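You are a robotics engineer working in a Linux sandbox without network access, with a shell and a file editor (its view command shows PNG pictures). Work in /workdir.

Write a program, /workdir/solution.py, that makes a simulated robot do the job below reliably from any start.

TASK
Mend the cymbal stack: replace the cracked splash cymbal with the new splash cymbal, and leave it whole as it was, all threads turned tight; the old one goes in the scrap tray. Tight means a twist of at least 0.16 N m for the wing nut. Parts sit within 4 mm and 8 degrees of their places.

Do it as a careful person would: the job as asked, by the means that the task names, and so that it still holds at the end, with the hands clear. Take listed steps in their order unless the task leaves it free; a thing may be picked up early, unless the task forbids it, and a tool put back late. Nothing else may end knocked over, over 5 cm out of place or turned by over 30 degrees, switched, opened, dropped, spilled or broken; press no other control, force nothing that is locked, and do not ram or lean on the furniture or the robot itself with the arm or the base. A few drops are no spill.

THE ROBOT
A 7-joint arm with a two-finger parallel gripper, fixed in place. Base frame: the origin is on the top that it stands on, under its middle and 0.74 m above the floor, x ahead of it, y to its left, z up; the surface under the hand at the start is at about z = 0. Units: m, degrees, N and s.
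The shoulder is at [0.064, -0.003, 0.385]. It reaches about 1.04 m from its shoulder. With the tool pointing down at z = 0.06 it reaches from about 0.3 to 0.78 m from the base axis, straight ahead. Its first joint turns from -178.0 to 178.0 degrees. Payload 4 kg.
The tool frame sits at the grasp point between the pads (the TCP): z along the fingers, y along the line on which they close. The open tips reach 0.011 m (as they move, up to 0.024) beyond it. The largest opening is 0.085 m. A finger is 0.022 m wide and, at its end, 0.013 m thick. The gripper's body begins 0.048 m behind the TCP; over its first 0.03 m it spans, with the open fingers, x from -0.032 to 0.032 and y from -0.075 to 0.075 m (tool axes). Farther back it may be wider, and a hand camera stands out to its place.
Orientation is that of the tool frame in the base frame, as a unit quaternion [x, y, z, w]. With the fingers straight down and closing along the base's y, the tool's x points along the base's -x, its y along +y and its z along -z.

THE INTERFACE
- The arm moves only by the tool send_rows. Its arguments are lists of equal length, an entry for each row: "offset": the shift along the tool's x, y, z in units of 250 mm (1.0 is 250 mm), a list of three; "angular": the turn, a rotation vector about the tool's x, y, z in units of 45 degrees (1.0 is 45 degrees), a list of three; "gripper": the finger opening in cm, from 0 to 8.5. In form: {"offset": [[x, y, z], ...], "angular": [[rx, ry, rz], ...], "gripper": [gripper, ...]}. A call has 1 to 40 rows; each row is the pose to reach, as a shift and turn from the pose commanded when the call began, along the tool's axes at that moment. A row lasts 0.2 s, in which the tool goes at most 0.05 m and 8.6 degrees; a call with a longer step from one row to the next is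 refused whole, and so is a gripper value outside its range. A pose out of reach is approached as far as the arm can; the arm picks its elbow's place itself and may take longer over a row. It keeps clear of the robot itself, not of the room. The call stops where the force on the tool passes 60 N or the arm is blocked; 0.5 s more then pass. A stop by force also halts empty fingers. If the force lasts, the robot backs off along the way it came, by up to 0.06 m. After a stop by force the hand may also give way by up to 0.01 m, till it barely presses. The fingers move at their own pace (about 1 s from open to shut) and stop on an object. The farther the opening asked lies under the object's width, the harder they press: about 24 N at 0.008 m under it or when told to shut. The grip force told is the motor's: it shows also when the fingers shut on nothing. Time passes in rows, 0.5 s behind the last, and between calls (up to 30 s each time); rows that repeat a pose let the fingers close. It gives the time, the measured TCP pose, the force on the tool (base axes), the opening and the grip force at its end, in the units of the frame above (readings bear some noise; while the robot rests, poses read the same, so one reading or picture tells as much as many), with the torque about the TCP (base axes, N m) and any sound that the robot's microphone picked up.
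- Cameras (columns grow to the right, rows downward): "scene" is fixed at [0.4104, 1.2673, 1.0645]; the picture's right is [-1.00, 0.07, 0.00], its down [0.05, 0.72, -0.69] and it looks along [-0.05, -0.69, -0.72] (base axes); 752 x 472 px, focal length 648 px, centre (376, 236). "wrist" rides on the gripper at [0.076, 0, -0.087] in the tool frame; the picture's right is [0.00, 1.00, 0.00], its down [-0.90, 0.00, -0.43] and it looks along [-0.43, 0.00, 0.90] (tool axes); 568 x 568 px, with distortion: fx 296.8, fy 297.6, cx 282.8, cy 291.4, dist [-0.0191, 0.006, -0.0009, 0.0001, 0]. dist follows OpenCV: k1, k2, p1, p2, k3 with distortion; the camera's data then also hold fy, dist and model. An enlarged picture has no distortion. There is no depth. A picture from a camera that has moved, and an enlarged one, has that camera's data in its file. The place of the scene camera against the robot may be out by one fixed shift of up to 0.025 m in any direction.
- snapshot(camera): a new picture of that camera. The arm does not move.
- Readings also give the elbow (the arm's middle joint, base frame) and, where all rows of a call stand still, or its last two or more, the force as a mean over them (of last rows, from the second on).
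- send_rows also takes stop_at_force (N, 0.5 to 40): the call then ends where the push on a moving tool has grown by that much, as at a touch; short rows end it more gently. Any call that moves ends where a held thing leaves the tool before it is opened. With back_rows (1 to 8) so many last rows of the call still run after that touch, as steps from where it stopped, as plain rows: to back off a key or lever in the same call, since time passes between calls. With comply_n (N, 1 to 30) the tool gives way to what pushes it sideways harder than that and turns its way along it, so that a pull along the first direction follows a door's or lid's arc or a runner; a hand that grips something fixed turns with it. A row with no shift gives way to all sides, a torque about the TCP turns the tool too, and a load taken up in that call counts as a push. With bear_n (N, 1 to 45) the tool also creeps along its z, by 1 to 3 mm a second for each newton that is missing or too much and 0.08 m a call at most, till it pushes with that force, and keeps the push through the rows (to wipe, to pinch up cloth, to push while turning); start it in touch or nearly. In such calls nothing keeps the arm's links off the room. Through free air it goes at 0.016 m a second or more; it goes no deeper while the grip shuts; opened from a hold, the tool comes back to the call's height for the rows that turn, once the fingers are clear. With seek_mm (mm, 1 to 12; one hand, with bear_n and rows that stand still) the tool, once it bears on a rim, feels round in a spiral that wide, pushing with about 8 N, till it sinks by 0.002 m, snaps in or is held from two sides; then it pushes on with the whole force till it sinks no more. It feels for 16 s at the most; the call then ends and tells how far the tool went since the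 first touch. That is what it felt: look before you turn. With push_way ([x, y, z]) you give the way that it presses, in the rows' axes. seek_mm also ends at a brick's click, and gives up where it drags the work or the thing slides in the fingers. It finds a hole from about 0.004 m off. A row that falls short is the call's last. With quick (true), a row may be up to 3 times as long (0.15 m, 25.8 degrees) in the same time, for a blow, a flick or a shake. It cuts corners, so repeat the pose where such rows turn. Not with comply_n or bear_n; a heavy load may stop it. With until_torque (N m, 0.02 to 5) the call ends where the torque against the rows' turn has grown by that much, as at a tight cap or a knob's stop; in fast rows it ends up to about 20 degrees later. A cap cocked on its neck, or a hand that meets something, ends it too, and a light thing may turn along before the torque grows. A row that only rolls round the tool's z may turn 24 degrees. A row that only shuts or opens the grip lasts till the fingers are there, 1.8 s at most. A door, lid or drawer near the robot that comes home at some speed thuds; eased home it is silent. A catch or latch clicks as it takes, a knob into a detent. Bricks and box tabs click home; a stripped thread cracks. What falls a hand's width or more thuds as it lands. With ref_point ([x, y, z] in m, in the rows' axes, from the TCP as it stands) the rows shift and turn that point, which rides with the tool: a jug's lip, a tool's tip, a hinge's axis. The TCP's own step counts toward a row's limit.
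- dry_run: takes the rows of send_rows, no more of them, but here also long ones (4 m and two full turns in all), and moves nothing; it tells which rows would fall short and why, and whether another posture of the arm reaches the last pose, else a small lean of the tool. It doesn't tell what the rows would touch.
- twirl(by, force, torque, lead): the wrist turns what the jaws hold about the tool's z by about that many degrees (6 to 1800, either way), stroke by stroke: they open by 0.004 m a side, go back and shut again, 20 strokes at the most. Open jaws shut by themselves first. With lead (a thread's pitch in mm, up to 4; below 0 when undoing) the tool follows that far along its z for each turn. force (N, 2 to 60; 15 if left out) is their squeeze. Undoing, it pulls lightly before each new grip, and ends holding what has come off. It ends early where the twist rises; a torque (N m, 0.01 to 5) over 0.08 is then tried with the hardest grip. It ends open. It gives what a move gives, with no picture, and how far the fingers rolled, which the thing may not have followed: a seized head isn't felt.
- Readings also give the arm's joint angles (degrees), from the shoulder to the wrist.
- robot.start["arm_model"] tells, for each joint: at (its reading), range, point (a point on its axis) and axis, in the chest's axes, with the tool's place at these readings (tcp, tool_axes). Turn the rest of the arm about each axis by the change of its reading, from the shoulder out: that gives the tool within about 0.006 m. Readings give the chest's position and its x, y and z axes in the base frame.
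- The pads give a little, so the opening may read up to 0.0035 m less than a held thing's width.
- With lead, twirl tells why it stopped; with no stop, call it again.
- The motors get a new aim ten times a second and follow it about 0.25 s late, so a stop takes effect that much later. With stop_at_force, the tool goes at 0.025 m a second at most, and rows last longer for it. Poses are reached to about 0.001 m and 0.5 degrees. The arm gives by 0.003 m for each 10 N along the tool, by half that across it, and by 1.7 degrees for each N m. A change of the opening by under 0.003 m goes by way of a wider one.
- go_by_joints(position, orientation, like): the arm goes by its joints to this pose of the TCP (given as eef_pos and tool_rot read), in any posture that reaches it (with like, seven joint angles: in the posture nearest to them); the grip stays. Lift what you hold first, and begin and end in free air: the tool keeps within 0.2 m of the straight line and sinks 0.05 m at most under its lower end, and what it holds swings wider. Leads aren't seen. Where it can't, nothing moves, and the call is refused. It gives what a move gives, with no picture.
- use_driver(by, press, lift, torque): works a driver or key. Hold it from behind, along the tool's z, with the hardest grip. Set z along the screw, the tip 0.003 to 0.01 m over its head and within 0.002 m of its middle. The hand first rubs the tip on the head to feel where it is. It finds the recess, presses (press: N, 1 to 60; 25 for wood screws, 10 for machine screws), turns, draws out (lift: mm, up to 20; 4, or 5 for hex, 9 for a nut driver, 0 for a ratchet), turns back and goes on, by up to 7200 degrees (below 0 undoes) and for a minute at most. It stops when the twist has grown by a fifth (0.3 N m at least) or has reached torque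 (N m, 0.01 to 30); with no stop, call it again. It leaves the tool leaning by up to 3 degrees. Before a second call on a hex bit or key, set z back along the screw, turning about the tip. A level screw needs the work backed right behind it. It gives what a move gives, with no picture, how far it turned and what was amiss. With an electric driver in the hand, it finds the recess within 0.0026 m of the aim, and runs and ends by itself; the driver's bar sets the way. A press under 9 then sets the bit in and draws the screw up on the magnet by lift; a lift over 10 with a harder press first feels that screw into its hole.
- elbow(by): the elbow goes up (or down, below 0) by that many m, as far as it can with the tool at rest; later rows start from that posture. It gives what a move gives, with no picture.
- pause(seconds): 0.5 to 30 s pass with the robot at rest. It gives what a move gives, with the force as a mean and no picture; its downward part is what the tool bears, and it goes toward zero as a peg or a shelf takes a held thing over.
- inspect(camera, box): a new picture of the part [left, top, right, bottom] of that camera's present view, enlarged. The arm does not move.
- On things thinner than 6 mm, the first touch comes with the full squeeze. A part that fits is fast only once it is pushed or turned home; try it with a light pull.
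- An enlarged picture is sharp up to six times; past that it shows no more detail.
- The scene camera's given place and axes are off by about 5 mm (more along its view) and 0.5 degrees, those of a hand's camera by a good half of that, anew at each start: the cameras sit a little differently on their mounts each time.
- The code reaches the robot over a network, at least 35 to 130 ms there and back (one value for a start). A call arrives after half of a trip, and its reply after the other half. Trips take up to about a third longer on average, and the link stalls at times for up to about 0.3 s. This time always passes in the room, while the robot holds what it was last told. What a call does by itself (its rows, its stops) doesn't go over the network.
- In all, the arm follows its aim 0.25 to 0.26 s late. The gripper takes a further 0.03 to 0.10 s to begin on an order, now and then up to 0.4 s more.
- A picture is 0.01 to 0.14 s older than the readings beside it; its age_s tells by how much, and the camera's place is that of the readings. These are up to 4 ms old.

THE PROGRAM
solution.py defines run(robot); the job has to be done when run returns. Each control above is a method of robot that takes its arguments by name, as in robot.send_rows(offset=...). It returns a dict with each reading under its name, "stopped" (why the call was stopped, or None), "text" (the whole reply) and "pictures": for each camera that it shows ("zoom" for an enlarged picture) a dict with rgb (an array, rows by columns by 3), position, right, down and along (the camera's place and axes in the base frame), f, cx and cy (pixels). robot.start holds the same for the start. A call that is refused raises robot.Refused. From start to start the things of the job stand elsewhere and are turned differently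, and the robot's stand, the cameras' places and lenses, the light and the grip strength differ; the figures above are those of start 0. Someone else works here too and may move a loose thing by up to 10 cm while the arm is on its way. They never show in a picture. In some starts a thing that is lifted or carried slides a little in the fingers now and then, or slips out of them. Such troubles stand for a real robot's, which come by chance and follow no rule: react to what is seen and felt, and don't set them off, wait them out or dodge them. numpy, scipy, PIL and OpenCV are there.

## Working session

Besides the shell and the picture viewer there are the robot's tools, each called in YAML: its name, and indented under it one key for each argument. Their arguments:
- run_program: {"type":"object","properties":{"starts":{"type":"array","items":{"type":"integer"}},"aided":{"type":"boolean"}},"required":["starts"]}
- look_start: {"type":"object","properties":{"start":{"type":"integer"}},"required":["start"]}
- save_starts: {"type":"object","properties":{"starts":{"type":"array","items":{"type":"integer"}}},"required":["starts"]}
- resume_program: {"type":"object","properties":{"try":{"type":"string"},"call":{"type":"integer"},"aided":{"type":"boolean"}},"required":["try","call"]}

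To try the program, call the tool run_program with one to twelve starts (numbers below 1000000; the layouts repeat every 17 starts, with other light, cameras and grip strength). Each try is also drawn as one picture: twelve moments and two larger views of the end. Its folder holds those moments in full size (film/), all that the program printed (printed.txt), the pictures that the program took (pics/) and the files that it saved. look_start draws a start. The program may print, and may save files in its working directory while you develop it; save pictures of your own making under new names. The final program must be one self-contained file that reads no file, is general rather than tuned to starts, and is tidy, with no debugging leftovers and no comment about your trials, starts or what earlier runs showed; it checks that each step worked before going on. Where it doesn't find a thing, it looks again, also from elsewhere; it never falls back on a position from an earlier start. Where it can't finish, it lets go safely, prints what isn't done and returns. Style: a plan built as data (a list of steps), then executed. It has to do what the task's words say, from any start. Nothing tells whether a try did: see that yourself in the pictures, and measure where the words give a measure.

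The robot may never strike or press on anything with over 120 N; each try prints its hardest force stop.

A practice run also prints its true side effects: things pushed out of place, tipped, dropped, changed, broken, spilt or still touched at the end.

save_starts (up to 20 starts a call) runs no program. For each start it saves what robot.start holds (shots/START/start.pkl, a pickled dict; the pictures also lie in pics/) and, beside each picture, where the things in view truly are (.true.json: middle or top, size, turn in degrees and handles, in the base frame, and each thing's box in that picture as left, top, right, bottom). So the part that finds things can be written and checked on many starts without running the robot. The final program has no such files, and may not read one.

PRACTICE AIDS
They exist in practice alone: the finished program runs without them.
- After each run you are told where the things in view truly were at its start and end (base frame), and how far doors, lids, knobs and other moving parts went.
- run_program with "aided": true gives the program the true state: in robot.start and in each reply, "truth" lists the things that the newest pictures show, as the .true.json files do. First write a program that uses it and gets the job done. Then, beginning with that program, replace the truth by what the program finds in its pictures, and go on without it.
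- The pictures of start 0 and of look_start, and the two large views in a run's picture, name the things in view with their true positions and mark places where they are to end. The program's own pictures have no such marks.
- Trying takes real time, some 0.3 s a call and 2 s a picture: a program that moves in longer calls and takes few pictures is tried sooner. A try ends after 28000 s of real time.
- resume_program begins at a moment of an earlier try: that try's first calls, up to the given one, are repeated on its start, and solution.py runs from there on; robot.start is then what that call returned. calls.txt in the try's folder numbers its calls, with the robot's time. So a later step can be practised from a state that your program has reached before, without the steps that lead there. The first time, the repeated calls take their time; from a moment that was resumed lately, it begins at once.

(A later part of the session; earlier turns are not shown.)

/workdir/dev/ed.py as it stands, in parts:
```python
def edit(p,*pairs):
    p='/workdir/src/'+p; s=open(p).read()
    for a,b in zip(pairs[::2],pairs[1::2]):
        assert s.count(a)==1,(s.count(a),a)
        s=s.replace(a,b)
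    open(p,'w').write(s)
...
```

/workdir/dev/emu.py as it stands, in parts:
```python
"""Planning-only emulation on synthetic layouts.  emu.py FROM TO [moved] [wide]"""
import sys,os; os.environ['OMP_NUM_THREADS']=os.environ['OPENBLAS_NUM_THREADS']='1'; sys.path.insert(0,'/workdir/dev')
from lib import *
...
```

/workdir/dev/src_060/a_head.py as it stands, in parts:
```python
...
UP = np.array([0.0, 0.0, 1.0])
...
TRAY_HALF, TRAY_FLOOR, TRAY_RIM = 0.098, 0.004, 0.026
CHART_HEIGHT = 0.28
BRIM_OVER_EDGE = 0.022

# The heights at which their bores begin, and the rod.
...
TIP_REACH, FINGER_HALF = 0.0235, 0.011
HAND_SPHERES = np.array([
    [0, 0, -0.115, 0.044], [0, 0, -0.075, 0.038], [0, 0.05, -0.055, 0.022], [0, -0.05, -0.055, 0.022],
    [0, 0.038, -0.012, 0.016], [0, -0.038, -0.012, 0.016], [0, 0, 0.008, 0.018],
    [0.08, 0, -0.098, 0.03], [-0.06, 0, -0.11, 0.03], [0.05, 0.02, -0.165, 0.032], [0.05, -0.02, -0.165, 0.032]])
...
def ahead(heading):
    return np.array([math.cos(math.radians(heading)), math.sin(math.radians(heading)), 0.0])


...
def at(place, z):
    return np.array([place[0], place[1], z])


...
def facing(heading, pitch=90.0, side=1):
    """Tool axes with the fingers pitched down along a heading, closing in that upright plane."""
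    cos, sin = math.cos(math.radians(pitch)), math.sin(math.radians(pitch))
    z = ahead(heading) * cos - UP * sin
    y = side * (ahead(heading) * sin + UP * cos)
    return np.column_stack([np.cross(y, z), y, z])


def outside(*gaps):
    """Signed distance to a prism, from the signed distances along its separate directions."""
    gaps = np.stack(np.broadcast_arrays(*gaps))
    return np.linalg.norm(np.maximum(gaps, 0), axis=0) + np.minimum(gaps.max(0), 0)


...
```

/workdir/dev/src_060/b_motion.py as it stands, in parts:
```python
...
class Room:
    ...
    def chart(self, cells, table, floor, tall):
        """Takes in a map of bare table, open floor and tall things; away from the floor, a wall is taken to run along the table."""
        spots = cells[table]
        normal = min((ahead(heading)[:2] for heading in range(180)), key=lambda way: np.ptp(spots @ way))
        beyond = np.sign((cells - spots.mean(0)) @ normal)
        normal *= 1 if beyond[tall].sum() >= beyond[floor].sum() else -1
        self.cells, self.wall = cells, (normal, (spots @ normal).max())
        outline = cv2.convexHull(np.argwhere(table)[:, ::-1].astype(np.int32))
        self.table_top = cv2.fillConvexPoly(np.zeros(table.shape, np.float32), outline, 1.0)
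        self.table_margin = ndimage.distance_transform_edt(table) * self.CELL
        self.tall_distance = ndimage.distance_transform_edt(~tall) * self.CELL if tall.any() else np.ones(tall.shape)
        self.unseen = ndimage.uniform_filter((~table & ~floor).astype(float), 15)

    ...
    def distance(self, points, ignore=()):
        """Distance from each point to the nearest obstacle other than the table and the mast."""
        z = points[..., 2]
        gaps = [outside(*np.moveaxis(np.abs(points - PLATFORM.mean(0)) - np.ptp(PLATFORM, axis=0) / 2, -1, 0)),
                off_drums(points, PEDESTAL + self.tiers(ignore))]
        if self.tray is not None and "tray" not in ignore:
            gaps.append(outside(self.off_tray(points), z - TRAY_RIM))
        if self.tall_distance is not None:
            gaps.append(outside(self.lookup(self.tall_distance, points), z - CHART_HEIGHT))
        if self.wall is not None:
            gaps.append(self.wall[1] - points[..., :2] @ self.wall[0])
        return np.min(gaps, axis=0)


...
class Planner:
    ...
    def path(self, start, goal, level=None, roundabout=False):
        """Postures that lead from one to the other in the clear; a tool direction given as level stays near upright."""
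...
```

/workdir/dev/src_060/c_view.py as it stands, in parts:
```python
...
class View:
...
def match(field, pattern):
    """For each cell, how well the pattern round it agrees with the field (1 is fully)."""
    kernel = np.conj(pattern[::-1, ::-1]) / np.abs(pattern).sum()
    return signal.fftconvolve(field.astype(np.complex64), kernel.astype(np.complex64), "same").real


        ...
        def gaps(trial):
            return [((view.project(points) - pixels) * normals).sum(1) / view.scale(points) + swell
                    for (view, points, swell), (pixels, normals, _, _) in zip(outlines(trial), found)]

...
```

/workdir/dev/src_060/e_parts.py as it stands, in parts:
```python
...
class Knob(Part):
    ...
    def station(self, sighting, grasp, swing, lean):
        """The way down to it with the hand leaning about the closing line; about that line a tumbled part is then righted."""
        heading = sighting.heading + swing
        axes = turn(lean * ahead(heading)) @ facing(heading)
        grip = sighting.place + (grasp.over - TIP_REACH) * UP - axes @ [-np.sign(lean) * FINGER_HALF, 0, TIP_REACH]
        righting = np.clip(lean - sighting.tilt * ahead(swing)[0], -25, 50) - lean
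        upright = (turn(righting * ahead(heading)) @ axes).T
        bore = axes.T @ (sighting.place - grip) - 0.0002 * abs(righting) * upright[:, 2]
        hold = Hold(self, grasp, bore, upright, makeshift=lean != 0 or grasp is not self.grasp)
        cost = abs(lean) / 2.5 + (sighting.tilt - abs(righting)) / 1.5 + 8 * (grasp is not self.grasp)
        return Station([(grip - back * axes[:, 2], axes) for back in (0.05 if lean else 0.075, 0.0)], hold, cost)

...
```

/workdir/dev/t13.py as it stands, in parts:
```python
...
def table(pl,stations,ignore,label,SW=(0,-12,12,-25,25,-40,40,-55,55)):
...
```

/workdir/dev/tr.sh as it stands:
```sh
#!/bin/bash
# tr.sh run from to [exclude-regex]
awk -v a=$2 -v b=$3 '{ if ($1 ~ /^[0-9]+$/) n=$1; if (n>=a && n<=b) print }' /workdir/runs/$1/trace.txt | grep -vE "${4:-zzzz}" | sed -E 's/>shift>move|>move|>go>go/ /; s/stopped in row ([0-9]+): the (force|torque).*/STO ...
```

View /workdir/v/m.png

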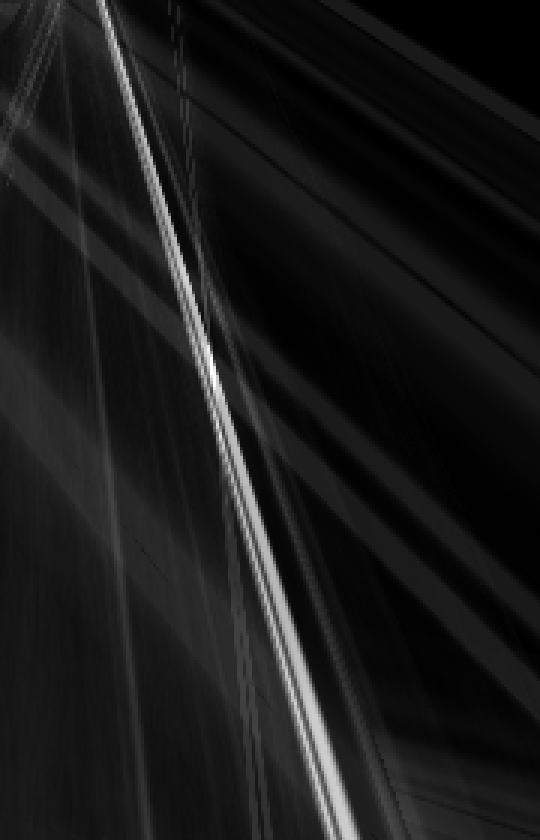

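```bash
cd /workdir && for s in 99 100 103 106; do echo == $s; cat runs/060_start$s/printed.txt; grep -n "TROUBLE" runs/060_start$s/trace.txt; done; n=$(grep -n TROUBLE runs/060_start100/trace.txt | head -1 | cut -d: -f1); sed -n "$((n-12)),$((n+8))p" runs/060_start100/trace.txt | sed -E 's/, /,/g' | cut -c1-220; n=$(grep -n TROUBLE runs/060_start99/trace.txt | head -1 | cut -d: -f1); sed -n "$((n-8)),$((n+10))p" runs/060_start99/trace.txt | sed -E 's/, /,/g' | cut -c1-220
```

```text
== 99
put the new splash on the rod: the new splash may no longer be where it was
Done.
191:   TROUBLE ('the new splash may no longer be where it was',)
== 100
take off the middle felt: the middle felt did not come down on the table
Done.
170:   TROUBLE ('the middle felt did not come down on the table',)
== 103
set the wing nut on the rod: the part left the fingers
Done.
317:   TROUBLE ('the part left the fingers',)
== 106
Done.
137 291 attempt>take_knob>settle>shift>move [359.9,318.4,134.6] h-120 F[0.1,0.3,-0.2] T0.02 g51.9/0 
138 292 attempt>take_knob>settle>shift>move [360.9,317.3,134.6] h-120 F[0.7,0.1,0.1] T0.01 g51.9/0 
139 293 attempt>take_knob>shut_on>grip>move [360.9,317.4,134.7] h-120 F[0.1,0.1,0.0] T0.0 g36.0/15 
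140 296 attempt>take_knob>move [360.9,317.9,209.0] h-120 F[0.2,0.1,-0.2] T0.01 g36.0/15 
141 301 attempt>park>go>go [611.3,193.6,85.2] h-75 F[0.5,-0.5,0.5] T-0.01 g36.0/16 q[19,58,-1,76,1,47,-5] dq1 
   go cost 3.6 of 240 cpu 0.9
142 303 attempt>park>sink>shift>move [611.7,193.1,42.2] h-75 F[-0.3,0.5,-0.3] T-0.01 g36.0/15 
143 304 attempt>park>sink>shift>move [612.1,193.3,41.7] h-75 F[-0.1,0.7,0.1] T-0.04 g36.0/15 stopped in row 3: the force on the tool changed by as much as was asked; the commanded pose now lies on the ro
144 306 attempt>park>sink>shift>move [612.3,193.3,41.2] h-75 F[-1.5,0.1,1.6] T-0.03 g36.0/14 stopped in row 2: the force on the tool changed by as much as was asked; the commanded pose now lies on the ro
145 307 attempt>park>sink>shift>move [612.2,193.4,40.8] h-75 F[-0.3,1.7,0.1] T0.08 g36.0/15 stopped in row 3: the force on the tool changed by as much as was asked; the commanded pose now lies on the ro
146 308 attempt>park>sink>shift>move [612.3,193.3,41.1] h-75 F[-2.4,0.2,2.3] T-0.03 g36.0/14 stopped in row 2: the force on the tool changed by as much as was asked; the commanded pose now lies on the ro
147 309 attempt>park>lift>shift>move [611.3,192.6,95.7] h-75 F[0.4,0.1,-0.6] T0.02 g36.0/15 
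   TROUBLE ('the middle felt did not come down on the table',)
148 313 attempt>park>go>go [335.4,469.1,86.1] h-30 F[0.3,0.2,0.8] T-0.06 g36.0/15 q[59,54,-1,86,1,41,0] dq1 
   go cost 5.7 of 240 cpu 1.2
149 316 attempt>park>sink>shift>move [337.0,469.4,41.9] h-30 F[0.6,-0.2,0.3] T0.0 g36.0/15 
150 318 attempt>park>sink>shift>move [336.1,468.9,25.9] h-30 F[-0.5,-0.2,1.1] T0.02 g36.0/16 stopped in row 11: the force on the tool changed by as much as was asked; the commanded pose now lies on the r
151 320 attempt>park>grip>move [336.1,468.9,25.9] h-30 F[-0.2,-0.0,0.2] T-0.01 g52.1/0 
152 321 attempt>park>shift>move [335.8,469.6,91.2] h-30 F[0.8,-0.3,0.1] T0.01 g52.1/0 
153 322 attempt>take_dish>move [336.0,469.8,91.3] h-30 F[0.0,0.3,-0.2] T0.02 g22.1/0 
154 326 attempt>take_dish>go>go [337.3,469.7,220.1] h-30 F[0.8,0.1,0.9] T0.0 g22.1/0 q[58,42,-2,81,2,57,0] dq0 
   go cost 0.3 of 60 cpu 0.2
158 366 attempt>take_dish>locate>look_down>look [255.0,195.1,331.0] h110 F[0.7,-0.6,0.3] T0.01 g29.8/0 PIC14 felt[324,352,101]/0 new[218,183,74]/0 felt[575,229,6]/0 chime[399,539,10]/0 felt[400,539,8]/0 nut[501,278,12]/0
   spot r76 [217.1,183.0,80.5] 0.95 0.0
159 367 attempt>take_dish>move [255.1,195.2,330.9] h110 F[0.0,0.0,-0.1] T0.06 g21.3/0 
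160 373 attempt>take_dish>go>go [217.0,248.1,232.8] h123 F[-0.4,0.4,-0.3] T0.02 g21.3/0 q[68,41,-4,98,15,81,125] dq3 
161 376 attempt>take_dish>go>go [153.8,277.4,115.4] h125 F[-0.8,-0.3,1.1] T-0.04 g21.3/0 q[92,82,-10,76,32,105,93] dq1 
   go cost 2.2 of 408 cpu 2.9
162 376 attempt>take_dish>confirm>look [153.8,277.4,115.4] h125 F[-0.8,-0.3,1.1] T-0.04 g21.3/0 PIC15 new[218,183,74]/0 felt[575,229,6]/0 chime[399,539,10]/0 felt[400,539,8]/0 nut[501,278,12]/0 cracked[613,418,13]/0 
   TROUBLE ('the new splash may no longer be where it was',)
163 379 attempt>take_dish>locate>look_down>go>go [220.2,243.5,236.0] h114 F[0.3,0.9,1.8] T-0.02 g21.3/0 q[66,41,-8,99,18,82,116] dq3 
164 382 attempt>take_dish>locate>look_down>go>go [254.8,185.5,331.2] h95 F[0.1,-0.4,1.2] T0.03 g21.3/0 q[42,0,-2,121,0,58,142] dq2 
   go cost 0.3 of 60 cpu 0.1
165 382 attempt>take_dish>locate>look_down>look [254.8,185.5,331.2] h95 F[0.1,-0.4,1.2] T0.03 g21.3/0 PIC16 felt[324,352,101]/0 new[218,183,74]/0 felt[575,229,6]/0 chime[399,539,10]/0 felt[400,539,8]/0 nut[501,278,12]/0 
   spot r76 [217.7,182.6,80.5] 0.95 0.0
166 383 attempt>take_dish>move [254.9,185.4,331.2] h95 F[0.3,-0.1,0.1] T0.0 g21.3/0 
167 389 attempt>take_dish>go>go [219.4,243.3,235.4] h114 F[-0.3,0.2,0.0] T0.01 g21.3/0 q[66,41,-7,99,17,82,117] dq1 
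168 392 attempt>take_dish>go>go [154.0,277.9,115.1] h124 F[-0.5,-0.2,-0.4] T0.01 g21.3/0 q[92,82,-11,76,33,106,93] dq0 
   go cost 2.2 of 408 cpu 3.0
169 392 attempt>take_dish>confirm>look [154.0,277.9,115.1] h124 F[-0.5,-0.2,-0.4] T0.01 g21.3/0 PIC17 new[218,183,74]/0 felt[575,229,6]/0 chime[399,539,10]/0 felt[400,539,8]/0 nut[501,278,12]/0 cracked[613,418,13]/0 
```

```bash
cd /workdir && python3 - <<'EOF'
import json
M=json.load(open('runs/060_start106/meta.json'))
for m in M:
    st=[t for t in m['truth'] if t['name']=='cymbal stand']
    print(m['n'],m['who'],st and (st[0]['centre'],st[0]['yaw']))
EOF
awk '/^[0-9]/{k=$3; sub(/^attempt>/,"",k); split(k,a,">"); if(a[1]!=p){printf "%s:%s@%ss ",$1,a[1],$2; p=a[1]}}' runs/060_start106/trace.txt
```

```text
1 attempt>survey>lookouts>room ([0.361, 0.389, 0.075], -135.0)
4 attempt>survey>look_down>look ([0.361, 0.389, 0.075], -135.0)
6 attempt>survey>look_down>look ([0.361, 0.389, 0.075], -135.0)
9 attempt>measure>look ([0.361, 0.389, 0.075], -135.0)
11 attempt>measure>look ([0.361, 0.389, 0.075], -135.0)
13 attempt>measure>look ([0.361, 0.389, 0.075], -135.0)
15 attempt>measure>look ([0.361, 0.389, 0.075], -135.0)
17 attempt>unscrew>grip_nut>look_down>look ([0.361, 0.389, 0.075], -135.0)
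18 attempt>unscrew>grip_nut>look ([0.361, 0.389, 0.075], -135.0)
108 attempt>take_dish>confirm>look ([0.361, 0.389, 0.075], -135.0)
128 attempt>take_knob>confirm>look ([0.361, 0.389, 0.075], -135.0)
145 attempt>take_dish>confirm>look ([0.361, 0.389, 0.075], -135.0)
155 attempt>scrap>look ([0.361, 0.389, 0.075], -135.0)
160 attempt>check_tray>look ([0.361, 0.389, 0.075], -135.0)
163 attempt>take_dish>locate>look_down>look ([0.361, 0.389, 0.075], -135.0)
167 attempt>take_dish>confirm>look ([0.361, 0.389, 0.075], -135.0)
181 attempt>stack>look ([0.361, 0.389, 0.075], -135.0)
182 attempt>stack>thread>sh>sight_hold>look ([0.361, 0.389, 0.075], -135.0)
193 attempt>take_knob>locate>look_down>look ([0.361, 0.389, 0.075], -135.0)
197 attempt>take_knob>confirm>look ([0.361, 0.389, 0.075], -135.0)
205 attempt>stack>look ([0.361, 0.389, 0.075], -135.0)
206 attempt>stack>thread>sh>sight_hold>look ([0.361, 0.389, 0.075], -135.0)
231 attempt>take_dish>locate>look_down>look ([0.361, 0.389, 0.075], -135.0)
234 attempt>take_dish>confirm>look ([0.361, 0.389, 0.075], -135.0)
244 attempt>stack>look ([0.361, 0.389, 0.075], -135.0)
245 attempt>stack>thread>sh>sight_hold>look ([0.361, 0.389, 0.075], -135.0)
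250 attempt>stack>thread>slips_on>sh>sight_hold>look ([0.361, 0.389, 0.075], -135.0)
258 attempt>take_knob>locate>look_down>look ([0.361, 0.389, 0.075], -135.0)
261 attempt>take_knob>confirm>look ([0.361, 0.389, 0.075], -135.0)
273 attempt>set_nut_on>look ([0.361, 0.389, 0.075], -135.0)
274 attempt>set_nut_on>thread>sh>sight_hold>look ([0.361, 0.389, 0.075], -135.0)
392 attempt>check_stack>look_down>look ([0.361, 0.387, 0.075], -137.0)
1:survey@0s 7:measure@23s 16:unscrew@65s 96:park@224s 103:take_dish@240s 119:park@275s 125:take_knob@289s 135:park@310s 140:take_dish@320s 154:scrap@364s 160:check_tray@376s 161:take_dish@379s 178:stack@412s 190:take_knob@434s 204:stack@464s 230:take_dish@500s 241:stack@525s 255:take_knob@549s 271:set_nut_on@581s 280:start_thread@617s 288:tighten@631s 391:check_stack@802s 
```

```bash
cd /workdir && cat > dev/t49.py <<'EOF'
from lib import *
# least gap between the hand's spheres and the measured sill, over all commanded station poses of earlier runs
import re
for run in sorted(glob.glob(sys.argv[1])):
    try: M=json.load(open(run+'/meta.json'))
    except Exception: continue
    st=[t for m in M for t in m.get('truth',[]) if t['name']=='cymbal stand']
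    if not st: continue
    st=st[0]; w=ahead(st['yaw']+90); c=at(st['centre'],0); out=[]
    for l in open(run+'/trace.txt'):
        m=re.match(r'(\d+) \d+ (\S+) \[(.*?)\] h(-?\d+) F\[(.*?)\]',l)
        if not m or not re.search('park|take_knob',m[2]): continue
        p=np.array(eval(m[3]))/1000; A=facing(float(m[4])); S=p+HAND_SPHERES[:,:3]@A.T
        g=outside(0.33-(S-c)@w,np.maximum(0.13-S[:,2],S[:,2]-0.16))-HAND_SPHERES[:,3]
        out.append((g.min(),m[1],m[2],int(g.argmin()),m[5]))
    out.sort(); 
    if out and out[0][0]<0.012: print(os.path.basename(run),[(round(a*1000),b,c[8:20],d,e) for a,b,c,d,e in out[:2]])
EOF
cd dev && python3 t49.py '/workdir/runs/0[456]*'; cd ..; W=150 dev/tr.sh 060_start106 280 392 "twist" | tail -75
```

```text
041_start63 [(-34, '175', 'get>take_kno', 8, '-0.2, -0.0, 0.1'), (-34, '174', 'get>take_kno', 8, '-0.4, -0.1, 0.1')]
044_start63 [(-20, '168', 'carry>get>pa', 7, '-0.6, 0.5, -0.4'), (-17, '169', 'carry>get>pa', 7, '0.4, -0.2, -0.5')]
045_start63 [(-35, '352', 'carry>get>ta', 7, '-0.5, 0.1, 0.4'), (-33, '351', 'carry>get>ta', 7, '0.0, 0.9, 0.1')]
046_start75 [(11, '217', 'take_knob>mo', 3, '0.5, -0.2, -0.1'), (12, '130', 'park>go>go', 3, '-0.4, 0.0, 0.5')]
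046_start76 [(7, '135', 'park>sink>sh', 8, '0.0, -0.2, 0.7'), (7, '136', 'park>grip>mo', 8, '0.0, -0.1, 0.2')]
046_start79 [(10, '202', 'take_knob>mo', 8, '0.1, 0.2, 0.3'), (10, '203', 'take_knob>sh', 8, '0.1, -0.2, 0.2')]
046_start81 [(12, '141', 'park>shift>m', 2, '-0.1, -0.2, -0.3'), (12, '195', 'take_knob>go', 2, '-0.1, -0.2, 0.5')]
046_start82 [(-6, '200', 'take_knob>mo', 2, '0.2, 0.0, 0.1'), (-6, '201', 'take_knob>co', 2, '0.2, 0.0, 0.1')]
046_start83 [(-6, '182', 'take_knob>mo', 2, '0.2, -0.2, -0.3'), (-6, '183', 'take_knob>co', 2, '0.2, -0.2, -0.3')]
046_start84 [(9, '188', 'take_knob>se', 8, '0.4, -0.3, -0.2'), (9, '190', 'take_knob>se', 8, '1.0, -0.7, -0.2')]
049_start77 [(-1, '307', 'gather_felt>', 3, '-0.7, -0.2, 0.7'), (-1, '297', 'gather_felt>', 3, '-0.4, -0.1, -0.1')]
055_start89 [(-6, '134', 'park>sink>sh', 7, '-0.2, -1.2, -0.6'), (-6, '135', 'park>sink>sh', 7, '-1.8, 0.6, -1.1')]
055_start91 [(9, '119', 'park>sink>sh', 7, '0.4, -0.1, -1.3'), (9, '120', 'park>sink>sh', 7, '0.1, 0.0, 0.9')]
055_start92 [(-40, '299', 'take_knob>mo', 7, '0.4, -0.3, -0.1'), (-34, '290', 'park>sink>sh', 7, '-0.1, -0.1, -0.1')]
055_start93 [(10, '192', 'take_knob>mo', 7, '0.3, 0.4, -0.1'), (10, '194', 'take_knob>se', 7, '-0.1, -0.2, -0.3')]
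055_start96 [(-6, '137', 'park>shift>m', 2, '-0.3, -0.2, -0.2'), (-6, '133', 'park>go>go', 2, '0.3, 0.5, 0.1')]
055_start97 [(10, '189', 'take_knob>mo', 8, '-0.1, 0.1, -0.1'), (10, '190', 'take_knob>mo', 8, '-0.2, -0.3, 1.2')]
059_start82 [(-8, '108', 'get>take_kno', 8, '1.0, -0.3, 0.3'), (-8, '110', 'get>take_kno', 8, '0.1, -0.2, 0.1')]
060_start100 [(-6, '144', 'park>sink>sh', 7, '-1.5, 0.1, 1.6'), (-6, '146', 'park>sink>sh', 7, '-2.4, 0.2, 2.3')]
060_start101 [(11, '120', 'park>go>go', 2, '-0.1, 0.1, 0.4'), (12, '124', 'park>shift>m', 2, '0.2, -0.2, -1.5')]
060_start102 [(-5, '194', 'take_knob>go', 2, '0.2, -0.1, -0.1'), (-5, '195', 'take_knob>mo', 2, '-0.0, 0.1, -0.1')]
060_start104 [(-5, '193', 'take_knob>mo', 2, '0.2, 0.0, -0.3'), (-5, '188', 'take_knob>mo', 2, '0.1, -0.0, -0.4')]
060_start105 [(-6, '186', 'take_knob>mo', 2, '0.1, -0.1, 0.1'), (-6, '187', 'take_knob>co', 2, '0.1, -0.1, 0.1')]
060_start106 [(-6, '195', 'take_knob>go', 2, '0.4, 0.6, -0.3'), (-5, '196', 'take_knob>mo', 2, '-0.1, 0.2, 0.1')]
060_start107 [(-6, '214', 'take_knob>mo', 2, '-1.2, -0.5, 0.6'), (-5, '203', 'take_knob>go', 2, '-1.0, -0.2, -1.1')]
060_start112 [(-39, '218', 'take_knob>mo', 7, '-0.1, 0.7, 0.7'), (-38, '200', 'take_knob>mo', 8, '0.6, -0.3, 0.4')]
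060_start99 [(-5, '190', 'take_knob>go', 2, '-0.5, 0.9, 0.1'), (-5, '191', 'take_knob>mo', 2, '0.0, -0.1, 0.1')]
285 623 attempt>start_thread>grip_anew [359.3,387.3,166.4] h120 F[-0.1,0.3,-0.3] T0.01 g62.5/0 
286 626 attempt>start_thread>grip_anew>roll [360.0,387.6,167.4] h-60 F[-0.1,-0.1,-1.0] T-0.02 g62.5/0 
287 628 attempt>start_thread>grip_anew>shut_on>grip [359.4,388.1,166.4] h-60 F[-0.2,0.8,0.1] T-0.05 g21.9/32 
288 631 attempt>tighten>wind>roll [361.9,389.2,165.5] h120 F[4.2,1.8,-0.5] T0.04 g21.9/32 
289 633 attempt>tighten>grip_anew [362.0,389.3,165.6] h120 F[-0.5,0.0,-0.1] T0.01 g62.5/0 
290 633 attempt>tighten>grip_anew [360.1,387.9,165.7] h120 F[0.1,0.6,-0.5] T0.02 g62.5/0 
291 636 attempt>tighten>grip_anew>roll [359.1,387.4,165.2] h-60 F[-0.3,-0.4,0.6] T-0.01 g62.5/0 
292 638 attempt>tighten>grip_anew>shut_on>grip [358.8,387.5,165.3] h-60 F[0.1,-0.1,-0.1] T-0.02 g22.0/32 
293 641 attempt>tighten>wind>roll [362.6,389.5,165.0] h120 F[3.6,2.0,0.4] T0.03 g22.0/32 
294 642 attempt>tighten>grip_anew [359.6,387.9,165.3] h120 F[0.5,0.0,-0.6] T0.0 g62.4/0 
295 643 attempt>tighten>grip_anew [359.5,387.9,165.1] h120 F[-1.3,0.5,0.0] T0.01 g62.4/0 
296 646 attempt>tighten>grip_anew>roll [360.3,387.7,165.3] h-60 F[0.4,-0.3,-0.1] T-0.04 g62.4/0 
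297 648 attempt>tighten>grip_anew>shut_on>grip [360.0,388.0,165.6] h-60 F[-0.0,0.3,0.1] T-0.02 g21.8/32 
298 650 attempt>tighten>wind>roll [361.3,388.9,165.1] h120 F[3.0,-1.2,0.1] T0.03 g21.8/32 
299 652 attempt>tighten>grip_anew [359.0,387.4,164.7] h120 F[0.8,-0.0,-0.2] T0.02 g61.6/0 
300 653 attempt>tighten>grip_anew [358.9,387.3,164.6] h120 F[-0.4,1.0,-0.5] T0.0 g61.6/0 
301 656 attempt>tighten>grip_anew>roll [359.7,387.8,165.8] h-60 F[0.1,-0.7,-1.1] T-0.04 g61.6/0 
302 657 attempt>tighten>grip_anew>shut_on>grip [359.4,387.6,165.3] h-60 F[0.2,-0.3,0.2] T-0.01 g21.9/32 
303 660 attempt>tighten>wind>roll [362.1,389.2,164.4] h120 F[4.1,0.3,-0.2] T0.02 g21.9/32 
304 662 attempt>tighten>grip_anew [359.0,388.0,164.2] h120 F[0.3,0.1,-0.2] T0.02 g61.7/0 
305 662 attempt>tighten>grip_anew [358.9,387.9,164.2] h120 F[-0.7,0.0,-0.9] T0.0 g61.7/0 
306 665 attempt>tighten>grip_anew>roll [360.0,386.8,163.1] h-60 F[-0.1,-0.1,-0.8] T-0.01 g61.7/0 
307 667 attempt>tighten>grip_anew>shut_on>grip [359.7,387.7,163.7] h-60 F[0.2,0.5,0.4] T-0.01 g22.1/31 
308 670 attempt>tighten>wind>roll [361.9,389.0,163.1] h120 F[3.2,1.2,-0.8] T0.02 g22.1/32 
309 672 attempt>tighten>grip_anew [362.1,389.1,163.2] h120 F[-0.2,-0.1,-0.2] T-0.03 g62.0/0 
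310 673 attempt>tighten>grip_anew [359.8,387.5,162.9] h120 F[-0.1,0.6,-0.6] T-0.02 g62.0/0 
311 675 attempt>tighten>grip_anew>roll [360.3,387.7,163.0] h-60 F[0.4,0.6,0.6] T-0.01 g62.0/0 
312 677 attempt>tighten>grip_anew>shut_on>grip [359.9,388.0,162.5] h-60 F[-0.1,0.4,-0.1] T-0.01 g21.9/32 
313 682 attempt>tighten>wind>roll [361.5,388.7,161.9] h120 F[1.7,1.3,-0.4] T-0.03 g21.9/31 
314 683 attempt>tighten>grip_anew [359.6,387.3,162.6] h120 F[0.6,0.4,-0.3] T-0.01 g61.3/0 
315 684 attempt>tighten>grip_anew [359.6,387.3,162.6] h120 F[-0.3,-0.0,-0.2] T0.02 g61.3/0 
316 687 attempt>tighten>grip_anew>roll [359.7,387.2,162.8] h-60 F[-0.1,0.8,-0.1] T0.02 g61.3/0 
317 689 attempt>tighten>grip_anew>shut_on>grip [359.3,387.4,163.4] h-60 F[-0.5,0.4,0.1] T0.0 g22.2/32 
318 693 attempt>tighten>wind>roll [362.4,389.2,162.8] h120 F[2.9,5.2,-0.3] T0.01 g22.2/32 
319 695 attempt>tighten>grip_anew [362.6,389.0,162.8] h120 F[-0.1,0.4,-0.1] T-0.02 g62.4/0 
320 696 attempt>tighten>grip_anew [359.5,387.5,161.6] h120 F[0.8,-0.5,-0.2] T-0.01 g62.4/0 
321 699 attempt>tighten>grip_anew>roll [360.2,387.4,162.2] h-60 F[-0.9,0.4,-0.4] T0.02 g62.4/0 
322 701 attempt>tighten>grip_anew>shut_on>grip [359.5,387.5,162.2] h-60 F[-0.2,0.7,-0.0] T-0.02 g22.1/32 
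323 705 attempt>tighten>wind>roll [362.0,389.0,161.4] h120 F[3.5,3.9,0.1] T0.03 g22.1/32 
324 707 attempt>tighten>grip_anew [362.5,388.7,161.4] h120 F[-0.1,0.3,0.0] T0.02 g63.0/0 
325 708 attempt>tighten>grip_anew [362.4,388.7,161.4] h120 F[-0.2,0.1,0.0] T-0.01 g63.0/0 
326 711 attempt>tighten>grip_anew>roll [360.1,386.7,162.0] h-60 F[0.1,1.0,-0.2] T0.02 g63.0/0 
327 713 attempt>tighten>grip_anew>shut_on>grip [359.1,387.3,161.4] h-60 F[-0.3,0.7,0.2] T-0.01 g22.0/32 
328 717 attempt>tighten>wind>roll [362.1,389.1,160.9] h120 F[2.0,1.8,0.4] T0.0 g22.0/32 
329 718 attempt>tighten>grip_anew [360.7,387.4,160.8] h120 F[0.5,0.5,-0.4] T0.02 g62.0/0 
330 719 attempt>tighten>grip_anew [359.4,387.1,160.8] h120 F[0.2,0.9,-0.3] T-0.02 g62.0/0 
331 722 attempt>tighten>grip_anew>roll [359.6,386.7,160.7] h-60 F[-0.4,0.0,-1.2] T0.01 g62.0/0 
332 724 attempt>tighten>grip_anew>shut_on>grip [359.5,387.3,161.1] h-60 F[-0.3,0.9,-0.1] T0.01 g22.0/32 
333 729 attempt>tighten>wind>roll [362.0,388.8,160.3] h120 F[3.2,5.2,-0.6] T-0.01 g22.0/32 
334 730 attempt>tighten>grip_anew [362.2,388.7,160.3] h120 F[-0.1,0.1,0.1] T0.03 g62.4/0 
335 731 attempt>tighten>grip_anew [359.4,387.1,160.1] h120 F[0.2,0.0,0.5] T0.0 g62.4/0 
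336 734 attempt>tighten>grip_anew>roll [360.6,387.1,160.5] h-60 F[-0.6,0.1,-0.4] T0.0 g62.4/0 
337 736 attempt>tighten>grip_anew>shut_on>grip [359.4,387.5,160.5] h-60 F[-0.6,1.0,-0.1] T0.01 g22.0/32 
338 741 attempt>tighten>wind>roll [362.4,388.0,160.0] h126 F[0.7,-0.7,0.5] T-0.01 g21.6/32 STOP18
339 742 attempt>tighten>nip_up>wind>roll [362.4,388.0,160.0] h122 F[-0.2,1.1,0.5] T0.15 g21.6/32 
344 747 attempt>tighten>nip_up>wind>roll [362.5,387.9,160.0] h120 F[0.4,-2.3,0.6] T0.19 g21.6/32 
349 753 attempt>tighten>nip_up>grip_anew [362.1,389.0,160.0] h120 F[0.1,-0.4,0.2] T0.01 g62.5/0 
350 754 attempt>tighten>nip_up>grip_anew [362.2,388.9,159.7] h120 F[-0.1,-0.2,-0.3] T0.02 g62.5/0 
351 757 attempt>tighten>nip_up>grip_anew>roll [362.7,388.8,160.4] h-60 F[0.0,1.3,0.3] T0.02 g62.5/0 
352 758 attempt>tighten>nip_up>grip_anew>shut_on>grip [362.7,388.1,160.3] h-60 F[1.0,-0.6,0.0] T0.01 g21.4/32 
353 759 attempt>tighten>nip_up>wind>roll [362.5,387.9,160.2] h-64 F[2.6,-1.6,-0.2] T0.2 g22.3/32 
358 765 attempt>tighten>nip_up>wind>roll [362.5,387.8,160.2] h-67 F[0.9,-0.4,0.6] T0.16 g22.3/32 
363 770 attempt>tighten>nip_up>wind>roll [361.9,387.6,160.2] h-71 F[1.8,0.0,0.3] T0.12 g22.3/32 
368 775 attempt>tighten>nip_up>wind>roll [361.5,387.5,160.2] h-76 F[2.0,-2.3,-0.1] T0.08 g21.6/32 
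373 781 attempt>tighten>nip_up>wind>roll [361.5,387.4,160.2] h-80 F[0.1,-2.3,0.6] T0.01 g21.6/31 
378 786 attempt>tighten>wind>roll [362.3,387.5,160.1] h-93 F[0.1,-1.5,1.3] T-0.24 g20.5/32 STOP3
379 787 attempt>tighten>nip_up>wind>roll [362.3,387.5,160.1] h-96 F[0.0,-0.8,-0.1] T0.25 g20.5/32 
384 793 attempt>tighten>nip_up>wind>roll [362.3,387.4,160.1] h-100 F[0.6,-2.3,1.0] T0.32 g20.5/31 
389 799 attempt>tighten>back_off>grip [362.3,388.2,160.2] h-100 F[0.1,-0.6,0.3] T-0.04 g62.1/0 
390 800 attempt>tighten>back_off [362.5,388.4,241.6] h-100 F[-0.7,0.0,-0.4] T0.0 g62.1/0 
391 802 attempt>check_stack>look_down [320.6,410.3,296.6] h-120 F[-0.4,1.1,0.4] T-0.02 g62.1/0 q[58,30,0,88,0,63,-88] dq0 
 go cost 0.1 of 60 cpu 0.1
392 802 attempt>check_stack>look_down>look [320.6,410.3,296.6] h-120 F[-0.4,1.1,0.4] T-0.02 g62.1/0 PIC31
 spot r54 [360.8,387.9,0.0] 0.91 0.0
 spot r11 [361.5,387.9,136.0] 0.60 12.0
```

```bash
cd /workdir && cat > /tmp/e1.py <<'EOF'
import sys; sys.path.insert(0,'/workdir/dev')
from ed import *
edit('src/a_head.py', 'CHART_HEIGHT = 0.28\n', 'CHART_HEIGHT = 0.28\nSILL_REACH, SILL_FOOT, SILL_TOP = 0.027, 0.125, 0.165\n')
edit('src/b_motion.py',
 '''away from the floor, a wall is taken to run along the table."""''', '''away from the floor, a wall with a sill runs along the table."""''',
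 '''            gaps.append(self.wall[1] - points[..., :2] @ self.wall[0])
''','''            before = self.wall[1] - points[..., :2] @ self.wall[0]
            gaps += [before, outside(before - SILL_REACH, np.maximum(SILL_FOOT - z, z - SILL_TOP))]
''')
edit('src/e_parts.py',
 '''        grip = sighting.place + (grasp.over - TIP_REACH) * UP - axes @ [-np.sign(lean) * FINGER_HALF, 0, TIP_REACH]
''','''        corner = sighting.place + (grasp.over - TIP_REACH) * UP - (0.1 / lean if lean else 0.0) * facing(heading)[:, 0]
        grip = corner - axes @ [-np.sign(lean) * FINGER_HALF, 0, TIP_REACH]
''')
EOF
cat dev/ed.py; sed -n 1,200p dev/emu.py
```

```text
def edit(p,*pairs):
    p='/workdir/src/'+p; s=open(p).read()
    for a,b in zip(pairs[::2],pairs[1::2]):
        assert s.count(a)==1,(s.count(a),a)
        s=s.replace(a,b)
    open(p,'w').write(s)
def between(p,a,b,new):
    p='/workdir/src/'+p; s=open(p).read()
    i=s.index(a); j=s.index(b,i); open(p,'w').write(s[:i]+new+s[j:])
"""Planning-only emulation on synthetic layouts.  emu.py FROM TO [moved] [wide]"""
import sys,os; os.environ['OMP_NUM_THREADS']=os.environ['OPENBLAS_NUM_THREADS']='1'; sys.path.insert(0,'/workdir/dev')
from lib import *
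cv2.setNumThreads(1)
START=pickle.load(open('/workdir/shots/0/start.pkl','rb'))
TABLE=np.array([(-0.16,-0.168),(0.315,-0.168),(0.315,0.06),(0.7,0.06),(0.7,0.353),(-0.75,0.353),(-0.75,0.29)])
def layout(seed,wide=False):
    r=np.random.default_rng(seed); U=r.uniform
    base,yaw=((r.choice([0.53,0.53,0.48]),r.choice([0.02,-0.03])),r.choice([135,-135,-135,135,180]))
    if wide: base,yaw=[((-0.47,0.12),90),((-0.47,0.12),45),((-0.47,0.07),90),((-0.52,0.12),90),((-0.47,0.12),0),((-0.47,0.07),-45),((0.53,0.02),90),((0.53,0.02),-90),((0.58,0.02),180),((0.43,-0.03),135),((0.48,-0.08),-135),((0.0,-0.5),90)][seed%12]
    while True:
        new=(U(0.185,0.24),U(-0.065,0.058)); chart=(U(0.22,0.31),U(0.218,0.262),U(-3,7)); tray=(U(-0.273,-0.23),U(0.09,0.15),U(-10,10))
        if new[1]+0.095<chart[1]-0.0965: return dict(base=base,yaw=yaw,new=new,chart=chart,tray=tray,r=r)
class Rob:
    class Refused(Exception): pass
    def __init__(s): s.start=START; s.ch=Chain(START); s.q=np.array(START['joint angles'],float); s.p=np.array(START['eef_pos']); s.A=Rotation.from_quat(START['tool_rot']).as_matrix(); s.g=0.085
    def rep(s): return {'eef_pos':s.p,'tool_rot':Rotation.from_matrix(s.A).as_quat(),'ft_force':[0,0,0],'torque':[0,0,0],'finger_gap':s.g,'gripper_force':0,'joint angles':s.q,'stopped':None,'text':''}
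    def go_by_joints(s,position,like,orientation): s.q=np.array(like); s.p=np.array(position); s.A=Rotation.from_quat(orientation).as_matrix(); return s.rep()
    def send_rows(s,offset,angular,gripper,**k):
        p,A=s.p,s.A
        for o,a in list(zip(offset,angular))[::-3][::-1]:
            s.p=p+A@np.array(o)*0.25; s.A=A@turn(np.array(a)*45); s.q=s.ch.follow(s.q[None],s.p[None],s.A[None],3)[0][0]
        s.g=gripper[-1]/100; return s.rep()
class Dry(Job):
    def holds(s,g): return s.hold is not None or s.trying
    trying=True; moved=0
    def back_off(s): pass
    def confirm(s,part,place): return place
    def sight_stack(s,v): pass
    def sight_hold(s): return True
    def locate(s,part):
        p=at(s.places[part],HOLDER_SEAT if s.where[part]=='holder' else 0.0)
        if s.moved and s.where[part]=='table' and part not in s.was and s.L['r'].random()<s.moved:
            s.was.add(part)
            for _ in range(200):
                q=p+s.L['r'].uniform(0.04,0.1)*ahead(s.L['r'].uniform(0,360))
                if min(s.room.lookup(s.room.table_margin,q[None])[0],s.room.distance(at(q,0.01)[None],(part.name,))[0],s.room.distance(at(q,0.1)[None],(part.name,))[0])>part.radius+0.008: p=q; s.log.append('moved'+str(np.round(s.loc(q)*100).astype(int).tolist()).replace(' ','')); break
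        s.real=p+np.r_[s.L['r'].normal(0,0.001,2),0]
        return Job.locate(s,part)
    def make_out(s,part,view,near,perched): return Sighting(s.real,1.0*(np.abs(s.real-near)[:2].max()<0.125),s.L['r'].uniform(0,180)*(part is NUT))
    def sink(s,height,step,force=3.0):
        s.arm.shift((max(height,0.008 if s.hold.part is CHIME else 0.0)-s.bore()[2])*UP); return height>0
    def thread(s): pass
    def seat(s): s.sink(s.hold.part.seat,0.01)
    def unscrew(s):
        s.arm.go(s.nut_stations((s.L['yaw']+90,s.L['yaw']-90),range(0,101,20)),ignore=('stack',)); s.arm.move(at(s.rod,0.17))
        s.took(Hold(NUT,BY_HUB,np.array([0.0,0.0,BY_HUB.over]),s.arm.tool.T)); s.lift(0.19)
    def scrap(s): s.lay(s.arm.go(s.tray_stations((s.hold.side,)),ignore=('tray',)),'tray')
def build(L):
    R=turn(UP*L['yaw']); rod=R@at(-np.array(L['base']),0); W=lambda uv,z=0.0: rod+R@at(uv,z); r=L['r']
    job=Dry(Rob()); job.L=L; job.was=set(); job.log=[]; job.eye.look=lambda *a: None
    job.rod=rod+np.r_[r.normal(0,0.002,2),0]; job.note_stack(); views=[]
    for h in (heading_of(rod),heading_of(rod)+180):
        job.look_down(job.rod,0.53,headings=[h]); v=job.eye.view(START['pictures']['wrist']); v.hide_drum(job.rod,SPLASH_RADIUS+0.006,0.085,0.115); views.append(v)
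    cells=grid(job.rod,0.75,Room.CELL); table,floor,chart=np.zeros((3,*cells.shape[:2]),bool)
    def mask(pts,cam=None):
        pts=np.array(pts)
        if cam is not None: pts=cam+(pts-cam)*(cam[2]/(cam[2]-pts[:,2:]))
        c=np.round((pts[:,:2]-cells[0,0])/Room.CELL*16).astype(np.int32)
        return cv2.fillPoly(np.zeros(table.shape,'u1'),[c if cam is None else cv2.convexHull(c)],1,8,4)>0
    box=lambda c,hu,hv,z:[W(np.array(c[:2])+(turn(UP*c[2])@[a*hu,b*hv,0])[:2],z) for a in (1,-1) for b in (1,-1)]
    top=mask([W(p) for p in TABLE]); front=((cells-rod[:2])@R[:2,1]<0.3)
    for v in views:
        clear=v.overhead(cells,0.0)[1]; cam=v.place
        ch=mask(box(L['chart'],0.21,0.0965,0)+box(L['chart'],0.21,0,0.265),cam); tr=mask(box(L['tray'],0.098,0.098,0)+box(L['tray'],0.098,0.098,0.026),cam)
        nw=mask(np.vstack([circle(W(L['new'],0.066),0.076),circle(W(L['new']),0.05)]),cam); pf=mask([[x,y,0.1] for x in PLATFORM[:,0] for y in PLATFORM[:,1]],cam)
        free=clear&~ch&~tr&~nw&~pf
        table|=reshaped(free&top,cv2.MORPH_ERODE,1) if r.random()<0.7 else free&top; chart|=ch&clear; floor|=reshaped(free&~top&front,cv2.MORPH_ERODE,1)|(nw&clear)
    chart=reshaped(chart,cv2.MORPH_CLOSE,14)&~reshaped(table,cv2.MORPH_OPEN,6)
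    job.room.chart(cells,table&~chart,floor,chart); job.room.tray=(W(L['tray'][:2])[:2],(L['yaw']+L['tray'][2])%90); job.note(NEW,W(L['new'],HOLDER_SEAT)); job.W=W; job.loc=lambda p:((at(p,0)-rod)@R)[:2]
    job.true=rod
    go=job.arm.go
    def spy(st,**k):
        who=sys._getframe(1).f_code.co_name
        try: s=go(st,**k)
        except Trouble: job.log.append(f'{who}:none'); job.failed=(st,k); raise
        if who!='look_down' or s.cost>20: job.log.append(f'{who[:9]}:{s.cost:.0f}')
        job.worst=max(job.worst,s.cost); return s
    job.worst=0; job.arm.go=spy
    return job
def play(seed,moved=0,wide=False,upto=99):
    L=layout(seed,wide); t=time.process_time(); job=build(L); job.moved=moved; job.rod=job.true; job.note_stack(); ok=True
    job.reserve()
    for title,needed,*step in [PLAN[i] for i in (3,4,5,6,8,9,10,12)][:upto]:
        job.log.append('|')
        for k in range(4):
            try: step[0](job,*step[1:]); break
            except Trouble as e:
                if 'anew' not in str(e) or k==3: ok=False; break
        if not ok: break
        if step[2]=='table': job.log.append(str(np.round(job.loc(job.places[step[1]])*100).astype(int).tolist()).replace(' ',''))
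    f=lambda v:','.join(f'{x:.2f}' if abs(x)<1 else f'{x:.0f}' for x in v)
    print(seed,'ok' if ok else 'FAIL',f'{job.worst:.0f}',f"b{f(L['base'])} y{L['yaw']} n{f(L['new'])} t{f(L['tray'][:2])} c{f(L['chart'][:2])} {time.process_time()-t:.0f}s ",' '.join(job.log).replace('take_','').replace(' | ','|'),flush=True)
    return job
if __name__=='__main__':
    a=sys.argv[1].split('-'); seeds=range(int(a[0]),int(a[1])) if len(a)>1 else map(int,a[0].split(','))
    for seed in seeds: play(seed,float(sys.argv[2]) if len(sys.argv)>2 else 0,len(sys.argv)>3)
```

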